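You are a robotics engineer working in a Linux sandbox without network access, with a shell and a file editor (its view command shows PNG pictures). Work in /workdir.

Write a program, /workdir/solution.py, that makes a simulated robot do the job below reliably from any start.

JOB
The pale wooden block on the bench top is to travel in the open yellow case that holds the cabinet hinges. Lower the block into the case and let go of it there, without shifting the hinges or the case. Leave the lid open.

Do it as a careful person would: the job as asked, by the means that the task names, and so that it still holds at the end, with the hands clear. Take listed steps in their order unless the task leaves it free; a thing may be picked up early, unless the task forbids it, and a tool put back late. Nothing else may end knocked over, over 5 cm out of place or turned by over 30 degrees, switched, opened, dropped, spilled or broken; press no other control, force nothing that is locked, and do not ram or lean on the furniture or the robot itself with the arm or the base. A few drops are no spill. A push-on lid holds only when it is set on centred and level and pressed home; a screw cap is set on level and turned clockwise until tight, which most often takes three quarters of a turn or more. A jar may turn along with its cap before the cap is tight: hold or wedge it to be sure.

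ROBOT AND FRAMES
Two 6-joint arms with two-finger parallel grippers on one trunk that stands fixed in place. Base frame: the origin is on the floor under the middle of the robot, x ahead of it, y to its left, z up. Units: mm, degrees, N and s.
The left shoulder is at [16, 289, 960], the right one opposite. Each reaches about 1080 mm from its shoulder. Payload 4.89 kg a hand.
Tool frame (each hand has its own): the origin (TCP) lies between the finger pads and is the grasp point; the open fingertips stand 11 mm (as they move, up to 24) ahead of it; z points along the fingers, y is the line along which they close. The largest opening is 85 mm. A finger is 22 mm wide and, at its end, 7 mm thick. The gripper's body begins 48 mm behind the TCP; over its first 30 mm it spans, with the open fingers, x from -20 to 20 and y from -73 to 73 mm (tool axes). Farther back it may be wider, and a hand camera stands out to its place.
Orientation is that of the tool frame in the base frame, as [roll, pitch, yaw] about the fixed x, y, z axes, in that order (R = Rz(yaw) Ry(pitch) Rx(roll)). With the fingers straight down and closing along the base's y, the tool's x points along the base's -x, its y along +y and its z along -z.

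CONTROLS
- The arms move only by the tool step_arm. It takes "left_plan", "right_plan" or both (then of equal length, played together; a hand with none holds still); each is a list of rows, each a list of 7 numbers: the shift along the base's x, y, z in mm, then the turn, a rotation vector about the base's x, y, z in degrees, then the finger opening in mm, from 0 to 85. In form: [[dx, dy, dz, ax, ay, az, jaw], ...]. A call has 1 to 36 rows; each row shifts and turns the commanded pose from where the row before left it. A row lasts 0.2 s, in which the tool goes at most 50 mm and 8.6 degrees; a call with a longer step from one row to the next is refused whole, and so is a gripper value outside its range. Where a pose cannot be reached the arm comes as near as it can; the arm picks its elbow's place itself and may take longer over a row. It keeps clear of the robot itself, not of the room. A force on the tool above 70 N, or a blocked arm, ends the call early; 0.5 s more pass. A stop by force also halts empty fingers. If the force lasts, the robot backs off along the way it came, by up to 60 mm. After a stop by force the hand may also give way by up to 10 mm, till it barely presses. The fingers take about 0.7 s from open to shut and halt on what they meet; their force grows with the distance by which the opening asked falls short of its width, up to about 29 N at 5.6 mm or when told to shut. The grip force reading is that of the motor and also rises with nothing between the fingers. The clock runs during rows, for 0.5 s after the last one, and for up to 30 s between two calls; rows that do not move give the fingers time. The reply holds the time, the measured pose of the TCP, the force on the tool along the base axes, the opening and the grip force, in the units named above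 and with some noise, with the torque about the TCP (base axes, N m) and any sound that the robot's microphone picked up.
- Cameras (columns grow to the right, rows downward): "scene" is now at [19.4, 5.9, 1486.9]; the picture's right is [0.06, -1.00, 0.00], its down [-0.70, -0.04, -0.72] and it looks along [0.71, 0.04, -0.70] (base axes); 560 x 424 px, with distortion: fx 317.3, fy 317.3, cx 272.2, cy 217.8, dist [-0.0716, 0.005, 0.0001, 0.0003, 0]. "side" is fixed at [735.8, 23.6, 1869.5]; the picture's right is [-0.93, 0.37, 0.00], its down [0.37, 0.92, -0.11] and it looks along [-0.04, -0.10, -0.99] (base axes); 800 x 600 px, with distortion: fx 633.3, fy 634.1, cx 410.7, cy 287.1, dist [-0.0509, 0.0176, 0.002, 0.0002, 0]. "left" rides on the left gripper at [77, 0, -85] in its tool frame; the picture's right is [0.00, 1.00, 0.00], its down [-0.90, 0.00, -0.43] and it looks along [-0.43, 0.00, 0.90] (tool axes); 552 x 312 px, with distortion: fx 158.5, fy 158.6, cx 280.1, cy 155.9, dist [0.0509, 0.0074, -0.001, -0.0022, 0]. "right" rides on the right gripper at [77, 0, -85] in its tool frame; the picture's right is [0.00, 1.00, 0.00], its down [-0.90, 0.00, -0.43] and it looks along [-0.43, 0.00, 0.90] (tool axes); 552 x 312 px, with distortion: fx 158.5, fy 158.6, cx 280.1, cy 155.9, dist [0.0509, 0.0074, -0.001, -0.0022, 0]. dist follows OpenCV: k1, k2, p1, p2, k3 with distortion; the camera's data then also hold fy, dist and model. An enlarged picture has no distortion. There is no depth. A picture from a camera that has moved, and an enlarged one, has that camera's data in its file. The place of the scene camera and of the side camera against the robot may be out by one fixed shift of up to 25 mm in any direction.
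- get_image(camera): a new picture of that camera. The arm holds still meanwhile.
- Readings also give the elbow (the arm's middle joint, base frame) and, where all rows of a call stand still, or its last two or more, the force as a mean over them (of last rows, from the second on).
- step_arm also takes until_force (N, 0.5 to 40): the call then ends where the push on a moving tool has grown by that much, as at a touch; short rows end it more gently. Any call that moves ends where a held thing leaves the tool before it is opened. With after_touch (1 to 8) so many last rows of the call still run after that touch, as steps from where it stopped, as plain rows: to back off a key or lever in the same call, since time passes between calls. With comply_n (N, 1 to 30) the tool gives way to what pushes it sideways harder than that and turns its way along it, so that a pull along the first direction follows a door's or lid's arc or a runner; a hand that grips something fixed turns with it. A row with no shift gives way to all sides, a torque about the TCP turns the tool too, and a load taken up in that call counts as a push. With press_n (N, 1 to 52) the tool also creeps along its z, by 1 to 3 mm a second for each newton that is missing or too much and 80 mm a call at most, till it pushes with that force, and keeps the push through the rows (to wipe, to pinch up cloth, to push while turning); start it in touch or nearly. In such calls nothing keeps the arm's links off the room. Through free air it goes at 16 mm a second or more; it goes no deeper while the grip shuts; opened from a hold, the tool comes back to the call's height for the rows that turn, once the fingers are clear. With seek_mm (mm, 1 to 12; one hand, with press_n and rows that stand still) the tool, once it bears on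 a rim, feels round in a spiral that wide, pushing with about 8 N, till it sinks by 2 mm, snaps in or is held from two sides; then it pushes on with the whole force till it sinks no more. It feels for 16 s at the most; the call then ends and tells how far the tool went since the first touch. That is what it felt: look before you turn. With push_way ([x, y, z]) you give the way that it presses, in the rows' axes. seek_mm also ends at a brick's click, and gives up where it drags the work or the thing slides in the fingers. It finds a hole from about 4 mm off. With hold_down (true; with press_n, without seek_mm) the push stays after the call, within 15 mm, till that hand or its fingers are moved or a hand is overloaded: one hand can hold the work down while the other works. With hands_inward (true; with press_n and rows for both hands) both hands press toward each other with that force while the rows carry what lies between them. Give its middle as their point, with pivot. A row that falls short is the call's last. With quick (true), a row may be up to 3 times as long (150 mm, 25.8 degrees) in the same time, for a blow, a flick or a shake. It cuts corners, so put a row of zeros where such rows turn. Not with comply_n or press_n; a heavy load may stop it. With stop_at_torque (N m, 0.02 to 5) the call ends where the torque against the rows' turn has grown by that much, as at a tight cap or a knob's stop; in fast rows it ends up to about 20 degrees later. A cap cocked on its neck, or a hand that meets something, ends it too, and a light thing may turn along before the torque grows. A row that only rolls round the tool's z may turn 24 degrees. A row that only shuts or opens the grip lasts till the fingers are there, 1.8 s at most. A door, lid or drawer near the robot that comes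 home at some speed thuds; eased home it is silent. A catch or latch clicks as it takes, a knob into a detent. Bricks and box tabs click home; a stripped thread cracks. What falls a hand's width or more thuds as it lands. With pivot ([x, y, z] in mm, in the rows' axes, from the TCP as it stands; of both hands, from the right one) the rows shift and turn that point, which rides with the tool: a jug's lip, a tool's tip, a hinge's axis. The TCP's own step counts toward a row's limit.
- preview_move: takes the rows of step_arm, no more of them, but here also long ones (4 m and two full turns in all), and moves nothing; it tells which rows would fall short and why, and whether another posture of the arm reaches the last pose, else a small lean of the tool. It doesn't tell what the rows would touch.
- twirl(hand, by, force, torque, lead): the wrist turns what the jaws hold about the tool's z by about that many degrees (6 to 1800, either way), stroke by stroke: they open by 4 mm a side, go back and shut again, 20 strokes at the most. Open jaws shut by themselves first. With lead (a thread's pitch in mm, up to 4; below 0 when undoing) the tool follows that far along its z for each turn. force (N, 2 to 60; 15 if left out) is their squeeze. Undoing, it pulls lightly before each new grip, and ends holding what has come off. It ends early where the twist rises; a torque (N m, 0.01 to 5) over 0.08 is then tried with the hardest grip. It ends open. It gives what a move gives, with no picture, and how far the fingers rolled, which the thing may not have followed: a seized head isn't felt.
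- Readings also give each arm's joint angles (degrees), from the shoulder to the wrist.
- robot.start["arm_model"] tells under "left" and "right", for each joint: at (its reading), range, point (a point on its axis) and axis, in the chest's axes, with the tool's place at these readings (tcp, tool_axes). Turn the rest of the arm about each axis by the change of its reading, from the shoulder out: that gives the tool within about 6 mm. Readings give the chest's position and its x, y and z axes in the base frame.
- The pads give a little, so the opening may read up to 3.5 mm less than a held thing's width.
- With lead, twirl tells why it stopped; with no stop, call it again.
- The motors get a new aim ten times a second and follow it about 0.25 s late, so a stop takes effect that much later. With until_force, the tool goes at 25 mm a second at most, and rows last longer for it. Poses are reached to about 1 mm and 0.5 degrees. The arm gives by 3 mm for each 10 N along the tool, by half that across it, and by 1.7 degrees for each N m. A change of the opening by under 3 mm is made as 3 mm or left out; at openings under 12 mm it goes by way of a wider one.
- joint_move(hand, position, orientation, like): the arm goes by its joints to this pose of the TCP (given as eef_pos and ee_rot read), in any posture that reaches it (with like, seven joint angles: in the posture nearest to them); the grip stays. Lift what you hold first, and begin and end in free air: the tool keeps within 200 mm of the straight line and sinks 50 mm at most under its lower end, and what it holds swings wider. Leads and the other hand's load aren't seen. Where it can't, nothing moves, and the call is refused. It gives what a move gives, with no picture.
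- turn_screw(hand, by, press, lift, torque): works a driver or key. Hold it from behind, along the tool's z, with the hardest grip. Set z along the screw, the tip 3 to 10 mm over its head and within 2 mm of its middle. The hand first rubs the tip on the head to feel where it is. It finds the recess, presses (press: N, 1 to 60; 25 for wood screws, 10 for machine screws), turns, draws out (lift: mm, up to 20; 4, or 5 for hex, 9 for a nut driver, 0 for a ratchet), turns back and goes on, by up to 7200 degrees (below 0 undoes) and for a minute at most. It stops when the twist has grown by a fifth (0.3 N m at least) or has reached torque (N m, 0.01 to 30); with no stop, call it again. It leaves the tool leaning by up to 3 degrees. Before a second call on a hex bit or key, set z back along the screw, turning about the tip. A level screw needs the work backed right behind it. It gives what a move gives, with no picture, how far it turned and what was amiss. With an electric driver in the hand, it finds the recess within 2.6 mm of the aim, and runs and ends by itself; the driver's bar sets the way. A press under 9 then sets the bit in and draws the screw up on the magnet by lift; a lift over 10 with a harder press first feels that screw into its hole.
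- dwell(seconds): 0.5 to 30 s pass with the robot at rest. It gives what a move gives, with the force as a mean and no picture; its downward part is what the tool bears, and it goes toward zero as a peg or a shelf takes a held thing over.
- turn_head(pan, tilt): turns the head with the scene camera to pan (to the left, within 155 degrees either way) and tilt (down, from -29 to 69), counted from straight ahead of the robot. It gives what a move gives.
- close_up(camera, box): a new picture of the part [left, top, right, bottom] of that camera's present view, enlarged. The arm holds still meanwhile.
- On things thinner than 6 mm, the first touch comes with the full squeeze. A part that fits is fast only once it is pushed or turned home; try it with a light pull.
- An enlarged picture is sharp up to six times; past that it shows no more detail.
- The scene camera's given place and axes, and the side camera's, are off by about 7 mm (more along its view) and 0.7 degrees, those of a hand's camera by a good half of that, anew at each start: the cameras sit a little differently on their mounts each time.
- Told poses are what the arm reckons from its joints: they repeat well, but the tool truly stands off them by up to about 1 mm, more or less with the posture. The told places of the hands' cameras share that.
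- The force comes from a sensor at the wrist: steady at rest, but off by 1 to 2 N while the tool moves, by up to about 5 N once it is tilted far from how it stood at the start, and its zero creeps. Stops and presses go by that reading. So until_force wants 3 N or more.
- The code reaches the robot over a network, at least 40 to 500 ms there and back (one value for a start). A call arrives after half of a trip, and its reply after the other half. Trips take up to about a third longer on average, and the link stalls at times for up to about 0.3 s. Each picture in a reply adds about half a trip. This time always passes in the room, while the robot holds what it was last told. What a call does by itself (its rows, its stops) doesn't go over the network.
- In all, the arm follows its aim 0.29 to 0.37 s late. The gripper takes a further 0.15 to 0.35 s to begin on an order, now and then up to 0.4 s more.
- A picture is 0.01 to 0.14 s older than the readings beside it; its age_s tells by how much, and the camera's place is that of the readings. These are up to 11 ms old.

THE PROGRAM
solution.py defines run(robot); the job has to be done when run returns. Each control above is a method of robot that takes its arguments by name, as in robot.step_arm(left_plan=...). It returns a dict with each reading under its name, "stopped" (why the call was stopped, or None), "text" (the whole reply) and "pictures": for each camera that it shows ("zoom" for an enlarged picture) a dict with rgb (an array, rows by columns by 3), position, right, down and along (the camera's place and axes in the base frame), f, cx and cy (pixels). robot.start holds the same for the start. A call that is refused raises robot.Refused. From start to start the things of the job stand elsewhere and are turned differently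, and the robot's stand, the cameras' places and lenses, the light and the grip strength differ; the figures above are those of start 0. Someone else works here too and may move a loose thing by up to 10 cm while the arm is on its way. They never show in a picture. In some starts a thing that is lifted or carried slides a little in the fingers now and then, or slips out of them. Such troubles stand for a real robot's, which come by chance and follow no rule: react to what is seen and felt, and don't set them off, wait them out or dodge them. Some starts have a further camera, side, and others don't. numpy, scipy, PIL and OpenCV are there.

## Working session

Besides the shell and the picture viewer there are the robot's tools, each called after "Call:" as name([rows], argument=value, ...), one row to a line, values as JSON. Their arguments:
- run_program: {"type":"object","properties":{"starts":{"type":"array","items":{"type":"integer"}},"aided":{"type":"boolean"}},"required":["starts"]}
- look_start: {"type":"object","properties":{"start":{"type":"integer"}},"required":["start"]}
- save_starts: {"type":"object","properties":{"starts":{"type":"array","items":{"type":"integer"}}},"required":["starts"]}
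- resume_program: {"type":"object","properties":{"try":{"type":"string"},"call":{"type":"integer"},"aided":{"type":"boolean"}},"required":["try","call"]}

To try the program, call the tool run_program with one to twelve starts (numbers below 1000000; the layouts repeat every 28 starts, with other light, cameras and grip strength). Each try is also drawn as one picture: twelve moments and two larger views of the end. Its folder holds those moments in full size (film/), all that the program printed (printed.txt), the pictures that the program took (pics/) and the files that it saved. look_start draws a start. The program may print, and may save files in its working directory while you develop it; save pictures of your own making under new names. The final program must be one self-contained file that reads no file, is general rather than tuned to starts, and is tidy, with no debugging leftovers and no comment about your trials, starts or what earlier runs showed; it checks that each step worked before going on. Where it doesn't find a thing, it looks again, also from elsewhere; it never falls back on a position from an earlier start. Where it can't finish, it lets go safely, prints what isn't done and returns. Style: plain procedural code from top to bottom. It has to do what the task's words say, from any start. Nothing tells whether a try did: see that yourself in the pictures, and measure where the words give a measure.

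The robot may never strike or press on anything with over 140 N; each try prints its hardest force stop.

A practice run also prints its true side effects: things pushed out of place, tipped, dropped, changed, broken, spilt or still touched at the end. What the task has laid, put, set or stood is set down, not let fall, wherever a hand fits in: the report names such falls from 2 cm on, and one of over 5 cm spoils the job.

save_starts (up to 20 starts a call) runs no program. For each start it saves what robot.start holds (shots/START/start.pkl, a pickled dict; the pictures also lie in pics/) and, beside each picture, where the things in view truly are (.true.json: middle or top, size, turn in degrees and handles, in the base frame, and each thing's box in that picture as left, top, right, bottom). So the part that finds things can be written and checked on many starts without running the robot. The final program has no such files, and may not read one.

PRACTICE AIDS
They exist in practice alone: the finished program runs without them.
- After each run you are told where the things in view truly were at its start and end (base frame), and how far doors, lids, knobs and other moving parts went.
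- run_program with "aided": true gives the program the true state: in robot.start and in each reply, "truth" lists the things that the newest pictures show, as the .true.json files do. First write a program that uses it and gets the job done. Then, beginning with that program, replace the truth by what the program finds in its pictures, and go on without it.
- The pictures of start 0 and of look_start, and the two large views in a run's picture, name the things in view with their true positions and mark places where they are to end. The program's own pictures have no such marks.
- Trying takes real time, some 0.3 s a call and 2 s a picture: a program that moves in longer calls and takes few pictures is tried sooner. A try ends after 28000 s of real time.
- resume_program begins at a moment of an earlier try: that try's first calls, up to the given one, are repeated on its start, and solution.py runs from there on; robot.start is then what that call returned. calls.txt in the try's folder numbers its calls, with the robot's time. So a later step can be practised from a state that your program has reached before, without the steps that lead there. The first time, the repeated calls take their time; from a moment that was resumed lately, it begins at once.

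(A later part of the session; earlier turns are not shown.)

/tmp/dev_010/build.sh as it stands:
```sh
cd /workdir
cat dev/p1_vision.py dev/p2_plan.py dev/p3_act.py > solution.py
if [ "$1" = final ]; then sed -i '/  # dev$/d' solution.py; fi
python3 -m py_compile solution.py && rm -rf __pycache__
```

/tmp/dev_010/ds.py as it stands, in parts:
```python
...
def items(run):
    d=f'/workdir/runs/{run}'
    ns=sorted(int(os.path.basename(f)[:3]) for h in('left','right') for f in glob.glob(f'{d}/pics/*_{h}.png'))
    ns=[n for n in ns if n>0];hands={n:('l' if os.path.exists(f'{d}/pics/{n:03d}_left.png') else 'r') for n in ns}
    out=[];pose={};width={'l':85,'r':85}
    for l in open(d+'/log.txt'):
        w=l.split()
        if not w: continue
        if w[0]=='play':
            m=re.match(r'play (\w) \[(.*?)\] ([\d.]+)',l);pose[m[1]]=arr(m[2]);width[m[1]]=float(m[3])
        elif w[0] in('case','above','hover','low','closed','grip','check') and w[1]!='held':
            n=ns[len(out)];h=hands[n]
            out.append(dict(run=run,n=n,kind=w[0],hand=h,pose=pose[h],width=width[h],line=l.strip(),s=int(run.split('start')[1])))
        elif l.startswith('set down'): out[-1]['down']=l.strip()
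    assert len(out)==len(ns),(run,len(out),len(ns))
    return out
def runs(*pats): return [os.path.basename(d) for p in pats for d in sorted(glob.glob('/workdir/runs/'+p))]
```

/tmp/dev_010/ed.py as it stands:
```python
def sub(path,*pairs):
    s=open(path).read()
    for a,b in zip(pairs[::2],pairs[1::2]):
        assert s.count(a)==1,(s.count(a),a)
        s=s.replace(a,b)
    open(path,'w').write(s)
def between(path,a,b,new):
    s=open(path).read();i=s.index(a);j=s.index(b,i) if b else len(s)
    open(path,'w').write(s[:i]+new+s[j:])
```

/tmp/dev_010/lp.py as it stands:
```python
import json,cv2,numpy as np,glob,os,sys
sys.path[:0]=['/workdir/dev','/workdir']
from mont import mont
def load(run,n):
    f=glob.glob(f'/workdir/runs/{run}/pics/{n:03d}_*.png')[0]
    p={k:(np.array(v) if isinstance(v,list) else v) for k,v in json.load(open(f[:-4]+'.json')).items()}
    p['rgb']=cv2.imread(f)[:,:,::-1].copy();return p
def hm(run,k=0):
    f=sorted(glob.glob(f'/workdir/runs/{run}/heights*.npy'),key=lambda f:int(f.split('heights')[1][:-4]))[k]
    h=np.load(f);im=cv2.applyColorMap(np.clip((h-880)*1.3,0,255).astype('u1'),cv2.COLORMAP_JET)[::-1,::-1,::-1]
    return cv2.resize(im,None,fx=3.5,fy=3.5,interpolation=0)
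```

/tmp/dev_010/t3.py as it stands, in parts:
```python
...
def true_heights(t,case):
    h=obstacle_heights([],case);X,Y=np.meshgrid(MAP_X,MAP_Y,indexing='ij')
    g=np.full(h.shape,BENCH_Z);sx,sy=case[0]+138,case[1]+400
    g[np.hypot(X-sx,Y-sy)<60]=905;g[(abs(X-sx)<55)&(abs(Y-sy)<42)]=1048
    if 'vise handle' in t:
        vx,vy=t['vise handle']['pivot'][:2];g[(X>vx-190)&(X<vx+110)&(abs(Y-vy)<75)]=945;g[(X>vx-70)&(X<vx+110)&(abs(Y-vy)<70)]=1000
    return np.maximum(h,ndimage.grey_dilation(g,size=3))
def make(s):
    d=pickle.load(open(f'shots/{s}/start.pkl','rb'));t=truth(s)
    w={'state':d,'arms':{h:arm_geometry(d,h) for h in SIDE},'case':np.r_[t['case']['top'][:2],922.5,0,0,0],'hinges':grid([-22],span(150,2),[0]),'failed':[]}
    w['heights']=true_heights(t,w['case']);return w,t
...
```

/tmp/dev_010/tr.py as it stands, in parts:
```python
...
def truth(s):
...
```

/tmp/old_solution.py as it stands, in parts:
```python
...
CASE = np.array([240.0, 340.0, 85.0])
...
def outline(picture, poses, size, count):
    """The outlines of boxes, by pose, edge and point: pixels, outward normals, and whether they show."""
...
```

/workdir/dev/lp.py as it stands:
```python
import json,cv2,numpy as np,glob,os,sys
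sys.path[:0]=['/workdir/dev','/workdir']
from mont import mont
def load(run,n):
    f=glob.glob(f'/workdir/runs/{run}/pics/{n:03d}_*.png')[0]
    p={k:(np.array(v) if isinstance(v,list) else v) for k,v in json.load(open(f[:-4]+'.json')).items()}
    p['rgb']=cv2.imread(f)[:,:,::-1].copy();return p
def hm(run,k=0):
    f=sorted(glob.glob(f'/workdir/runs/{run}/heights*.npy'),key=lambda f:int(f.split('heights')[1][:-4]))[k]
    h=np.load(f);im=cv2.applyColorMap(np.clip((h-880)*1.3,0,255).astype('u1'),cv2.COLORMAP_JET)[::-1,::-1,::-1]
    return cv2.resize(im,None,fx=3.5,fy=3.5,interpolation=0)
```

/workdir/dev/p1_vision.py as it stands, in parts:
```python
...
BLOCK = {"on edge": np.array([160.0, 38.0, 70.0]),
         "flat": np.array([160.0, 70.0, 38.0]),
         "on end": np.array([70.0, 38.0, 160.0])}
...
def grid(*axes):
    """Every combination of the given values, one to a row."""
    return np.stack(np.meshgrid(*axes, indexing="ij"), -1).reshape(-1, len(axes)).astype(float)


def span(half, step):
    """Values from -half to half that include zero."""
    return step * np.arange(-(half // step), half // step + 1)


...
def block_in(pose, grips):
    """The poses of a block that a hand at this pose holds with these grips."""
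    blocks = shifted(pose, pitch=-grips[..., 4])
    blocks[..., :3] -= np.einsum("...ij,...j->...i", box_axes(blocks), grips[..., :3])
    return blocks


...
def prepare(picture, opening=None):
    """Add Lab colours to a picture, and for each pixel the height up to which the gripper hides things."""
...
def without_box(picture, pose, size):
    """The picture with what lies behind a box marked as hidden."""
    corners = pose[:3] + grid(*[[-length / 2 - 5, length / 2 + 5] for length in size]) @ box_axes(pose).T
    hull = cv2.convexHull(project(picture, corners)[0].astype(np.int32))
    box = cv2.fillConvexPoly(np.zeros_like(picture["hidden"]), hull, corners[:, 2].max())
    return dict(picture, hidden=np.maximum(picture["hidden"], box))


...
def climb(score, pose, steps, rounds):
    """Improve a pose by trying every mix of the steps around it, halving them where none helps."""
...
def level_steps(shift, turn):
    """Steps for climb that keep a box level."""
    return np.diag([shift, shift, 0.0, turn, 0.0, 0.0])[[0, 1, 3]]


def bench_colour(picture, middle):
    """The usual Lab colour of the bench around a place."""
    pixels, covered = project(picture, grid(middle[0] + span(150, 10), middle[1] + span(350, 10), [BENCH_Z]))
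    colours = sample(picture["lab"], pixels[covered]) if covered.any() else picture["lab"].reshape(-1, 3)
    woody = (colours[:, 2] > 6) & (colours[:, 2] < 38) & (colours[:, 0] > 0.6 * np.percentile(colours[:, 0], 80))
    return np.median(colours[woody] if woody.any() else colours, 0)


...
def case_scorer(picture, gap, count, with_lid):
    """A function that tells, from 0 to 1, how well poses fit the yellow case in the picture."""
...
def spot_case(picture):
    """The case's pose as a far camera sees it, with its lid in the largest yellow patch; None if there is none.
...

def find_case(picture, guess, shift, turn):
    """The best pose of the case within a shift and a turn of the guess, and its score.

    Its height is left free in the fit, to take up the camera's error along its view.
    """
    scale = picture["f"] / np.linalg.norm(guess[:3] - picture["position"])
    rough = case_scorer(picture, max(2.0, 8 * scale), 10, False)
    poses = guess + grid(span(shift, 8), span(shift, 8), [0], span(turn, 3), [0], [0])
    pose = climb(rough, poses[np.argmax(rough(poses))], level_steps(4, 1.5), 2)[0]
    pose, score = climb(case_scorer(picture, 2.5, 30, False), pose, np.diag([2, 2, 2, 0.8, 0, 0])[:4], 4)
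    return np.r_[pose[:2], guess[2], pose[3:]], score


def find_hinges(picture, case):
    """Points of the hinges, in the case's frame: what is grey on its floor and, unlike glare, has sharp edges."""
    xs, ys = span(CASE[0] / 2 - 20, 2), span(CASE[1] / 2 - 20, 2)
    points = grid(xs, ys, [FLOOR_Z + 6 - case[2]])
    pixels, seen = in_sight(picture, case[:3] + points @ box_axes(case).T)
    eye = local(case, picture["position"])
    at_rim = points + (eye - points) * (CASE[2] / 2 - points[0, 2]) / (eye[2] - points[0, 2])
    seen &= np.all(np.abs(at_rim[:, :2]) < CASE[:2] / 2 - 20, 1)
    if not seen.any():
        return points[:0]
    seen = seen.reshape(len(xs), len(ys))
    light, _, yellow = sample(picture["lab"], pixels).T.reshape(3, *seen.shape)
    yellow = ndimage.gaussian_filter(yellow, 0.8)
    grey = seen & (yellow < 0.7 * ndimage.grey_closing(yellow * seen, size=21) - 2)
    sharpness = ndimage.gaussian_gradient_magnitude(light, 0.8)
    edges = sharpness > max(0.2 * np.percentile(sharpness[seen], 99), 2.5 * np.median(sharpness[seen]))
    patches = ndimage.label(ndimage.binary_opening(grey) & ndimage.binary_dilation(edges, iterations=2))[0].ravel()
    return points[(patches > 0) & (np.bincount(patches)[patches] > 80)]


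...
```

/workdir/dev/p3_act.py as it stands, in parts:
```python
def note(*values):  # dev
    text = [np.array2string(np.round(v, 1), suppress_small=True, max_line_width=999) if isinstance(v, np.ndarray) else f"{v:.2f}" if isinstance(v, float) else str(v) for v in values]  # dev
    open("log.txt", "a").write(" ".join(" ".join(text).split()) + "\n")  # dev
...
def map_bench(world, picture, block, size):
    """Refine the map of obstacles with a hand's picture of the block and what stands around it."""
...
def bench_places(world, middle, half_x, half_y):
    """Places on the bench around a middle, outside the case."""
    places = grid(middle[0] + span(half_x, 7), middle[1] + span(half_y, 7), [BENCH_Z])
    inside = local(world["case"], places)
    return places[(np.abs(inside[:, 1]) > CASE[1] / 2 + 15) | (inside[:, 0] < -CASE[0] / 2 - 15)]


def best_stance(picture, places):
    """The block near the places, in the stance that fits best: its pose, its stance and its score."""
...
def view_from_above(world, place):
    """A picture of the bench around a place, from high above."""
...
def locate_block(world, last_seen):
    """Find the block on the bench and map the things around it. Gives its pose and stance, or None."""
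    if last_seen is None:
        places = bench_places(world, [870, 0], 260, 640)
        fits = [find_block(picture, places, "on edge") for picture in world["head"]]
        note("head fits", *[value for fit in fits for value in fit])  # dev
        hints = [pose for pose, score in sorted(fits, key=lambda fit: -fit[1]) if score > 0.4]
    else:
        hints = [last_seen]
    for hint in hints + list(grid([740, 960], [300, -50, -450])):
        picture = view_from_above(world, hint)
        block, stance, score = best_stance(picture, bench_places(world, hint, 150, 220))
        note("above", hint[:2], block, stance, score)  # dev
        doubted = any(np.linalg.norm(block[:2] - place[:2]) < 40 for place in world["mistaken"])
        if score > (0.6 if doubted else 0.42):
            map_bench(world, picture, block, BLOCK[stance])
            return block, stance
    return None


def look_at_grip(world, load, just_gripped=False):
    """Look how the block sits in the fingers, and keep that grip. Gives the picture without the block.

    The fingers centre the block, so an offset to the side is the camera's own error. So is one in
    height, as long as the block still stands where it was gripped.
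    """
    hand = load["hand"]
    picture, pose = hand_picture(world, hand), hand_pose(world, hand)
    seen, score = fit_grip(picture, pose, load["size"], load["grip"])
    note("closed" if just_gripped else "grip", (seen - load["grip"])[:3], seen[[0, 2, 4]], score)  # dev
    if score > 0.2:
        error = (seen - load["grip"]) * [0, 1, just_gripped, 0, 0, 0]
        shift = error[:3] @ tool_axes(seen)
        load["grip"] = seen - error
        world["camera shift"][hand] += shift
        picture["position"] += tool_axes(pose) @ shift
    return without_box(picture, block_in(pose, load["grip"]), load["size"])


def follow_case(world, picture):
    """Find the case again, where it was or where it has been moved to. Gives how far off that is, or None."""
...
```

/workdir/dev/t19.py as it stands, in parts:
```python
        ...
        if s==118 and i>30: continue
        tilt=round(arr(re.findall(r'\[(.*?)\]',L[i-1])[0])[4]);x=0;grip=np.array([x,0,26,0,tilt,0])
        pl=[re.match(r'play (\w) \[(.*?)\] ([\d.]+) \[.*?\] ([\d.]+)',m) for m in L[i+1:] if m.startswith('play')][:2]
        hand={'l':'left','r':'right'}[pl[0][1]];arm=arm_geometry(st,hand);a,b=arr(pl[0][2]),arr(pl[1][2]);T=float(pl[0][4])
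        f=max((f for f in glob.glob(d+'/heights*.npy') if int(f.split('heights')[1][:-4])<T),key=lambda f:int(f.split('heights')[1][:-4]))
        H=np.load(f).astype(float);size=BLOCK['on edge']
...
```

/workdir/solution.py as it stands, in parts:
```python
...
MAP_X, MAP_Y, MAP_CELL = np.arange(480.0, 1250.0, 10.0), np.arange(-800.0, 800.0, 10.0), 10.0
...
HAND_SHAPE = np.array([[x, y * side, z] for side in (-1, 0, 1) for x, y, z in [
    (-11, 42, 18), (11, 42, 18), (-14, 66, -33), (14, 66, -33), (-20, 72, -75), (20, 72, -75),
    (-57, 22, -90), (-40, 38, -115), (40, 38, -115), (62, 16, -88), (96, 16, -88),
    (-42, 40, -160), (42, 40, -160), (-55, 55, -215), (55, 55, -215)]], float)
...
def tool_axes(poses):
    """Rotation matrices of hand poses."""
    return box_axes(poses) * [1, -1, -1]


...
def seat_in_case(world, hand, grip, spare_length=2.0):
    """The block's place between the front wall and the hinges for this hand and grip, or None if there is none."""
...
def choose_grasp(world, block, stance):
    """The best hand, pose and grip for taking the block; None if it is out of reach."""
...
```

```bash
cd /workdir; grep -H "final grasp" runs/0{09,10,11,12,13}_*/log.txt | sed 's/runs\///; s/\/log.txt//' | awk '$NF>0' | cut -c1-120; cat > dev/t21.py <<'E'
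from t3 import *
from lp import *
from ds import items
ims=[]
for run in ('013_start118','013_start138','013_start139'):
  for it in [i for i in items(run) if i['kind'] in('above','hover')][:2]:
    p=prepare(load(run,it['n']),it['width']);case=np.r_[truth(it['s']%28)['case']['top'][:2],922.5,0,0,0]
    bench=bench_colour(p,case);lab=cv2.GaussianBlur(p["lab"],(0,0),1.0)
    tint=lab[...,2]/(lab[...,0]+16)-bench[2]/(bench[0]+16)
    f=((tint<-0.07)&(lab[...,0]<0.75*bench[0]))|(lab[...,2]<bench[2]-23)
    f=ndimage.binary_closing(ndimage.binary_opening(f),iterations=3);f=ndimage.binary_fill_holes(f)
    im=p['rgb'].copy();im[f^ndimage.binary_erosion(f)]=(255,0,0);ims.append(cv2.resize(im,(552,312)));print(run,bench)
cv2.imwrite('/tmp/a.png',np.vstack([np.hstack(ims[i:i+2]) for i in(0,2,4)])[:,:,::-1])
E
python3 dev/t21.py
```

```text
009_start34:final grasp left [918.5 319.5 941. 267.5 40. 0. ] 142.86
011_start51:final grasp left [1025.4 257.1 941. 350.5 25. 0. ] 98.01
012_start56:final grasp left [855.6 119.2 909. 69.5 45. 0. ] 47.93
012_start60:final grasp left [811.3 342.4 909. 120.5 45. 0. ] 174.51
012_start68:final grasp left [906.2 345.6 909. 304.5 45. 18. ] 94.76
012_start68:final grasp left [909.2 345.6 909. 309.5 45. 0. ] 70.67
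012_start68:final grasp left [910.7 344.1 909. 310. 45. 6. ] 70.79
013_start115:final grasp left [926.5 354.5 941. 285.5 40. 0. ] 142.86
013_start118:final grasp left [917. 322. 941. 274.5 15. 0. ] 93.75
013_start135:final grasp left [1020.5 261. 941. 357. 35. 18. ] 39.04
013_start138:final grasp left [952.5 190. 941. 273.5 35. 0. ] 143.05
013_start139:final grasp left [1005. 128. 941. 323.5 40. 0. ] 127.86
013_start118 [58.72135    5.5368347 23.332443 ]
013_start118 [60.347214   6.1950684 23.635849 ]
013_start138 [67.37698   2.952797 22.700836]
013_start138 [66.3456     2.6328125 21.988678 ]
013_start139 [39.861584   7.1606445 23.696167 ]
013_start139 [48.761497  8.37236  29.631592]
```

View /tmp/a.png

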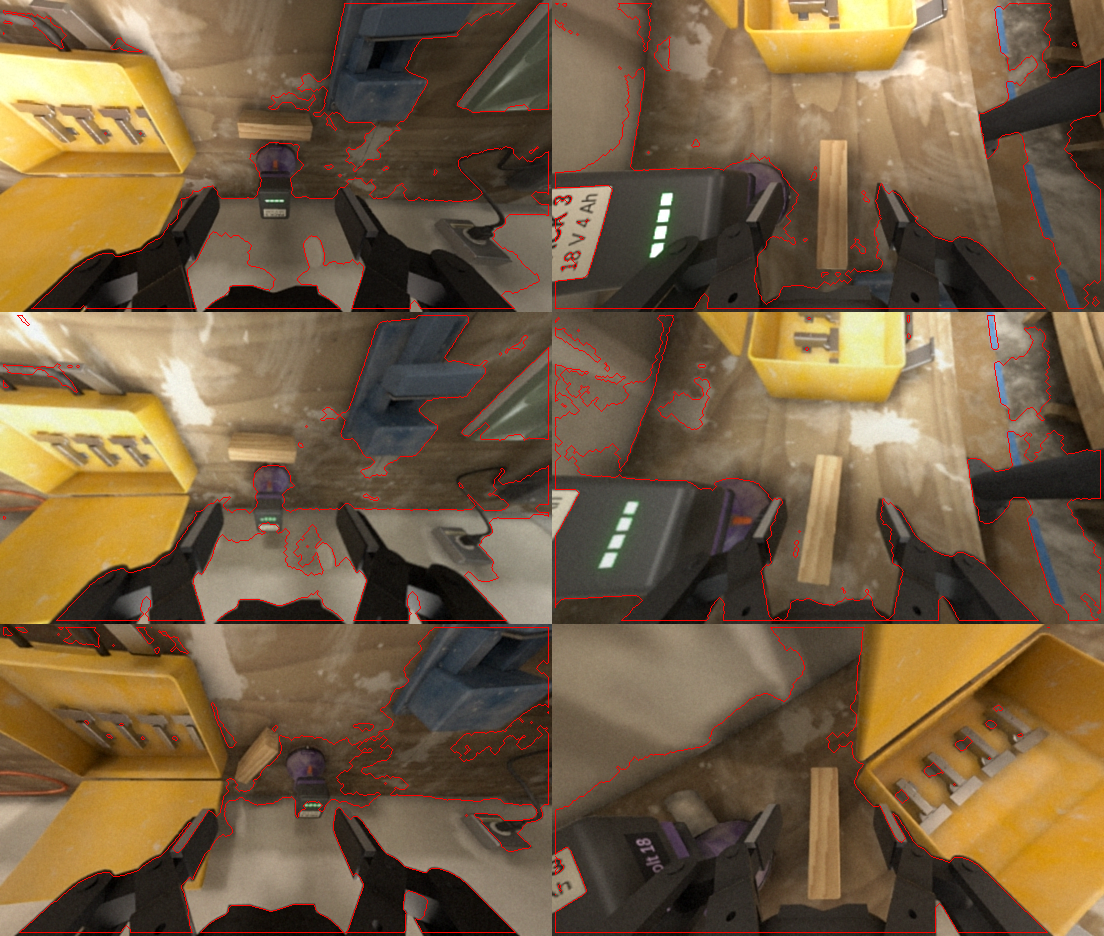

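```bash
cd /workdir; cat > dev/t22.py <<'E'
from t3 import *
import solution,glob,re,os
def arr(t): return np.array([float(v) for v in t.split()])
def depth(heights,poses,points,axes=tool_axes):
    placed = points @ np.swapaxes(axes(poses), -1, -2) + poses[..., None, :3]
    i = np.clip(np.round((placed[..., 0] - MAP_X[0]) / MAP_CELL).astype(int), 0, len(MAP_X) - 1)
    j = np.clip(np.round((placed[..., 1] - MAP_Y[0]) / MAP_CELL).astype(int), 0, len(MAP_Y) - 1)
    return np.maximum(heights[i, j] + 8 - placed[..., 2], 0)
def true_gap(t,pose):
    cx,cy=t['case']['top'][:2];q=np.concatenate([HAND_SHAPE@tool_axes(pose).T+pose[:3]+[0,0,z] for z in(0,30,60)])
    boxes={'sander':([cx+83,cy+358,880],[cx+193,cy+442,1048]),'case':([cx-120,cy-170,880],[cx+120,cy+170,965]),'lid':([cx+125,cy-170,880],[cx+170,cy+170,1215])}
    if 'vise handle' in t:
        vx,vy=t['vise handle']['pivot'][:2];boxes['vise']=([vx-70,vy-70,880],[vx+110,vy+70,1000]);boxes['vise2']=([vx-190,vy-75,880],[vx+110,vy+75,945])
    d={k:np.max(np.maximum(np.array(a)-q,q-np.array(b)),1).min() for k,(a,b) in boxes.items()};k=min(d,key=d.get);return k,int(d[k])
old=solution.overlap
variants={'max':old,'sum':lambda h,p,s,a=tool_axes:np.minimum(depth(h,p,s,a),30).sum(-1)/2,
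 'graded':lambda h,p,s,a=tool_axes:(np.minimum(depth(h,p,s,a),30).sum(-1)/3+np.minimum(depth(ndimage.grey_erosion(h,size=3),p,s,a),30).sum(-1)/3+np.minimum(depth(ndimage.grey_dilation(h,size=3),p,s,a),30).sum(-1)/12)}
for d in sorted(glob.glob('runs/0*')):
    if d[5:8]<'009' or d[5:8] in('012',) or not os.path.exists(d+'/log.txt'): continue
    s=int(d.split('start')[1]);w,t=make(s%28);L=open(d+'/log.txt').read().split('\n')
    for i,l in enumerate(L):
        if not l.startswith('final grasp'): continue
        T=float(re.match(r'play (\w) \[(.*?)\] ([\d.]+) \[.*?\] ([\d.]+)',L[i-2])[4]);b=arr(re.findall(r'\[(.*?)\]',L[i-1])[0])
        w['heights']=np.load(f'{d}/heights{T:.0f}.npy' if os.path.exists(f'{d}/heights{T:.0f}.npy') else sorted(glob.glob(d+'/heights*'),key=lambda f:abs(int(f.split('heights')[1][:-4])-T))[0]).astype(float)
        o=[]
        for k,v in variants.items():
            solution.overlap=v;h,q,g=choose_grasp(w,b,'on edge');o+=[k,h[0],(q-b)[3:].round().astype(int).tolist(),true_gap(t,q),seat_in_case(w,h,g) is not None,'|']
        if min(o[3][1],o[9][1],o[15][1])<45: print(d[5:],s%28,*o)
        break
E
python3 dev/t22.py
```

```text
009_start31 3 max l [180, 30, 0] ('vise', 28) True | sum l [180, 30, 0] ('vise', 28) True | graded l [180, 30, 0] ('vise', 28) True |
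009_start34 6 max l [180, 15, 0] ('sander', 0) True | sum l [-7, 35, -12] ('sander', 19) True | graded l [-7, 40, -12] ('sander', 19) True |
009_start35 7 max l [180, 40, 0] ('vise', 4) True | sum l [180, 40, 0] ('vise', 4) True | graded l [0, 40, 0] ('sander', 9) True |
010_start40 12 max l [0, 15, 0] ('sander', 11) True | sum l [0, 15, 0] ('sander', 11) True | graded l [180, 30, 0] ('sander', 41) True |
010_start41 13 max r [0, 15, 0] ('case', 43) True | sum r [0, 15, 0] ('case', 43) True | graded r [0, 15, 0] ('case', 43) True |
010_start49 21 max l [180, 25, 0] ('vise', 31) True | sum l [180, 25, 0] ('vise', 31) True | graded l [180, 25, 0] ('vise', 31) True |
011_start51 23 max l [180, 25, 0] ('sander', 0) True | sum l [180, 40, 0] ('sander', -3) True | graded l [180, 25, 18] ('sander', 13) True |
011_start55 27 max l [180, 30, 18] ('sander', 24) True | sum l [173, 30, 6] ('sander', 13) True | graded l [180, 30, 12] ('sander', 18) True |
013_start114 2 max l [180, 30, 0] ('vise', 20) True | sum l [180, 30, 0] ('vise', 20) True | graded l [180, 30, 0] ('vise', 20) True |
013_start115 3 max l [180, 40, 0] ('vise', 14) True | sum l [-7, 30, -6] ('sander', 43) True | graded l [180, 40, 0] ('vise', 14) True |
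013_start118 6 max l [187, 10, 0] ('sander', 3) True | sum l [-7, 40, -12] ('sander', 20) True | graded l [-7, 40, -6] ('sander', 16) True |
013_start119 7 max l [180, 40, 0] ('vise', 3) True | sum l [180, 40, 0] ('vise', 3) True | graded l [180, 40, 0] ('vise', 3) True |
013_start121 9 max l [0, 15, 0] ('vise', 16) True | sum l [0, 15, 0] ('vise', 16) True | graded l [0, 20, 0] ('vise', 16) True |
013_start129 17 max l [0, 40, 0] ('case', 25) True | sum l [0, 40, 0] ('case', 25) True | graded l [0, 40, 0] ('case', 25) True |
013_start135 23 max l [187, 35, 18] ('sander', 10) True | sum l [180, 25, 0] ('sander', -4) True | graded l [180, 40, 6] ('sander', 0) True |
013_start138 26 max l [187, 35, 0] ('sander', 20) False | sum l [-7, 35, -18] ('sander', 40) False | graded l [-7, 40, -18] ('sander', 39) False |
013_start139 27 max l [180, 35, 0] ('sander', 6) True | sum l [173, 40, 6] ('sander', 7) True | graded l [180, 40, 0] ('sander', 4) True |
```

```bash
cd /workdir; python3 - <<'E'
import sys;sys.path.insert(0,'dev')
from ed import *
between('dev/p1_vision.py','def find_case(','def find_hinges(','''def find_case(picture, guess, shift, turn):
    """The best pose of the case within a shift and a turn of the guess, and its score.

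    Its height is left free in the fit, to take up the camera's error along its view.
    Of poses that fit alike, as when both its ends are out of view, the nearest to the guess wins.
    """
    def near_guess(score):
        return lambda poses: score(poses) - np.linalg.norm(poses[:, :2] - guess[:2], axis=1) / 1500

    scale = picture["f"] / np.linalg.norm(guess[:3] - picture["position"])
    rough = near_guess(case_scorer(picture, max(2.0, 8 * scale), 10, False))
    fine = near_guess(case_scorer(picture, 2.5, 30, False))
    poses = guess + grid(span(shift, 8), span(shift, 8), [0], span(turn, 3), [0], [0])
    pose = climb(rough, poses[np.argmax(rough(poses))], level_steps(4, 1.5), 2)[0]
    pose, score = climb(fine, pose, np.diag([2, 2, 2, 0.8, 0, 0])[:4], 4)
    return np.r_[pose[:2], guess[2], pose[3:]], score


''')
between('dev/p3_act.py','    for hint in hints + list(grid(','def look_at_grip(','''    best, best_score = None, 0.3
    for hint in hints + list(grid([740, 960], [300, -50, -450])):
        picture = view_from_above(world, hint)
        block, stance, score = best_stance(picture, bench_places(world, hint, 150, 220))
        note("above", hint[:2], block, stance, score)  # dev
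        if any(np.linalg.norm(block[:2] - place[:2]) < 40 for place in world["mistaken"]):
            score -= 0.18
        if score > best_score:
            best, best_score = (picture, block, stance), score
        if score > 0.42:
            break
    if best is None:
        return None
    picture, block, stance = best
    map_bench(world, picture, block, BLOCK[stance])
    return block, stance


''')
E
sh dev/build.sh; cat > dev/t23.py <<'E'
"""Case fits on logged pictures: first view from the head's guess; held view from right and from wrong guesses."""
from t3 import *
from lp import *
from ds import items,runs,arr
import re,multiprocessing as mp
def one(run):
    its=items(run);s=its[0]['s'];true=np.r_[truth(s%28)['case']['top'][:2],922.5,0,0,0];out=[run]
    first=[i for i in its if i['kind']=='case'][-1 if s==114 else 0]
    g=spot_case(prepare(load(run,5)));g[2]=922.5
    c,sc=find_case(prepare(load(run,first['n']),85),g,104,30);out+=[(c-true)[[0,1,3]].round(),round(sc,2),'|']
    held=[i for i in its if i['kind']=='grip' and 'down' not in i and abs(abs(i['pose'][3])-90)<3 and i['pose'][2]>1040]
    if held and s!=118:
        it=held[0];p=prepare(load(run,it['n']),38);p=without_box(p,block_in(it['pose'],np.array([0,0,28,0,round(it['pose'][4]),0.])),BLOCK['on edge'])
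        out+=['tilt',round(it['pose'][4])]
        for off in ([0,0],[70,0],[0,80],[0,-80],[-60,60]):
            w={'case':c+np.r_[off,0,0,0,0],'views':[],'heights':0};d=follow_case(w,p);out+=[None if d is None else (w['case']-true)[:2].round().astype(int)]
    return out
os.chdir('/tmp')
import tr
with mp.Pool(2) as P:
    for r in P.imap(one,runs('009*','010*','013*')): print(*r)
E
OMP_NUM_THREADS=1 python3 dev/t23.py
```

```text
009_start28 [-1. -3. -0.] 0.86 | tilt 35 [-2 -4] [-2 -4] [-2 -4] [-2 -4] [-2 -4]
009_start29 [ 1. -1.  0.] 0.78 | tilt 20 [  0 -12] [  0 -13] [  0 -13] [  0 -78] [  0 -12]
009_start31 [ 8. -4.  0.] 0.7 | tilt 35 [ 4 -2] [ 4 -2] [ 4 -2] [ 4 -2] [ 4 -2]
009_start32 [-0. -1.  0.] 0.65 |
009_start33 [ 6. -2. -0.] 0.83 | tilt 40 [4 1] [4 1] [4 1] [4 1] [4 1]
009_start34 [ 4. -1.  0.] 0.84 | tilt 40 [ 4 -2] [ 4 -2] [ 4 -2] [ 4 -2] [ 4 -2]
009_start35 [ 4.  0. -0.] 0.73 | tilt 20 [ 2 -9] [  2 -10] [ 0 74] [ -3 -87] [-1 -2]
009_start36 [ 7. -1.  0.] 0.54 | tilt 30 [ 2 -2] [ 2 -2] [ 2 -2] [ 2 -2] [ 2 -2]
010_start38 [ 5. -2. -1.] 0.54 | tilt 30 [-9 10] [-10  11] [-12  13] [-10  11] [-12  14]
010_start39 [ 0.  2. -0.] 0.73 | tilt 30 [0 1] [0 1] [0 1] [  0 -54] [0 1]
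010_start40 [ 9. -2. -0.] 0.72 | tilt 35 [ 4 -1] [ 4 -1] [ 4 -1] [ 4 -1] [ 4 -1]
010_start41 [ 4. -6. -0.] 0.75 | tilt 40 [ 2 -8] [ 2 -8] [ 2 -8] [ 2 -8] [ 2 -8]
010_start42 [-2. -2.  0.] 0.73 | tilt 15 [-4 -6] [ -4 -34] [ -4 -34] [ -4 -75] [-4 18]
010_start43 [4. 2. 0.] 0.63 | tilt 30 [0 4] [0 4] [0 4] [0 4] [0 4]
010_start44 [ 5. -6. -0.] 0.52 | tilt 40 [3 0] [3 0] [4 4] [3 0] [4 2]
010_start46 [-1. -6. -0.] 0.74 | tilt 30 [-4 -4] [-4 -4] [-4 -4] [-4 -4] [-4 -4]
010_start47 [ 8. -4. -0.] 0.69 | tilt 35 [ 4 -3] [ 4 -3] [ 3 -3] [ 4 -3] [ 3 -3]
010_start48 [-3. -1.  0.] 0.83 | tilt 15 [-3  0] [-2  4] [-2  4] [ -2 -62] [-2  4]
010_start49 [ 2. -3.  0.] 0.84 | tilt 25 [ 2 -3] [ 2 -3] [ 2 -3] [ 2 -3] [ 2 -3]
010_start50 [1. 4. 0.] 0.78 | tilt 40 [-2  4] [-2  4] [-2  4] [-2  4] [-2  4]
013_start114 [10. -6. -0.] 0.73 | tilt 35 [ 7 -5] [ 7 -5] [ 7 -5] [ 7 -5] [ 6 -5]
013_start115 [ 6. -0.  0.] 0.79 | tilt 40 [ 2 -1] [ 2 -2] [ 2 -1] [ 2 -2] [ 2 -1]
013_start117 [ 1. -0. -0.] 0.82 | tilt 35 [4 6] [4 6] [4 6] [4 6] [4 6]
013_start118 [4. 1. 0.] 0.7 |
013_start119 [ 1.  4. -0.] 0.83 | tilt 40 [1 2] [1 2] [1 2] [1 2] [1 2]
013_start121 [ 2.  4. -0.] 0.87 | tilt 15 [2 4] [  2 -44] [ 2 14] [  2 -46] [ 2 12]
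013_start128 [-1. -3. -1.] 0.82 | tilt 40 [ 0 -5] [ 0 -6] [ 0 -5] [ 0 -6] [ 0 -5]
013_start129 [ 1.  3. -0.] 0.69 | tilt 35 [-3  2] [-3  2] [-3  2] [-3  2] [-3  2]
013_start134 [ 8.  2. -1.] 0.54 | tilt 40 [2 2] [2 3] [2 2] [2 2] [2 2]
013_start135 [10. -1. -0.] 0.74 | tilt 35 [6 1] [6 2] [6 2] [6 1] [6 2]
013_start138 [4. 9. 0.] 0.43 | tilt 25 [ 6 -4] [3 5] [ 2 88] [  1 -49] [3 5]
013_start139 [ 6. -1.  0.] 0.8 | tilt 40 [ 5 -2] [ 5 -2] [ 5 -2] [ 5 -2] [ 5 -2]
```

```bash
cd /workdir; grep -E "^(case|closed|grip|seat|check)" runs/010_start38/log.txt; cat > dev/t24.py <<'E'
from t3 import *
from lp import *
from ds import items
import importlib.util
spec=importlib.util.spec_from_file_location('old','/tmp/old_solution.py');old=importlib.util.module_from_spec(spec);spec.loader.exec_module(old)
run='010_start38';its=items(run);true=np.r_[truth(10)['case']['top'][:2],922.5,0,0,0];print(true)
it=[i for i in its if i['kind']=='grip'][0]
p=prepare(load(run,it['n']),38);p=without_box(p,block_in(it['pose'],np.array([0,0,28,0,30,0.])),BLOCK['on edge'])
g=np.array([917.2,-39.2,922.5,0.1,0,0]);ims=[]
for F in (old.find_case,find_case):
    c,sc=F(p,g,16,3);print(c,sc)
    im=cv2.resize(p['rgb'],None,fx=1.5,fy=1.5)
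    px,nr,seen=outline(p,c[None],CASE,30)
    for q in px[seen]: cv2.circle(im,tuple((q*1.5).astype(int)),1,(255,0,0),-1)
    ims.append(im)
cv2.imwrite('/tmp/a.png',np.vstack(ims)[:,:,::-1])
E
python3 dev/t24.py
```

```text
case [ 879. -144.] [ 862.5 -151.5 922.5 -0.7 0. 0. ] 0.55 hinges 3316 [-26.]
closed [-3.8 -0.9 15.8] 0.52
grip [ 0.2 18.9 30. ] 0.47
case held [-5.2 2.2 0.8] 0.84 [-5.2 2.2 0.8] 0.84
seat [ 805.7 -119.3 920. -89.9 0. 0. ] [-51.5 30. -2.5]
grip [-3.6 24.5 30. ] 0.38
check [-3. -2. 0.] 0.42 0.25
[ 858.  -150.   922.5    0.     0.     0. ]
[914.2  -42.7  922.5   -5.15   0.     0.  ] 0.09171703126695421
[916.7  -39.45 922.5   -0.7    0.     0.  ] 0.08084127311458988
```

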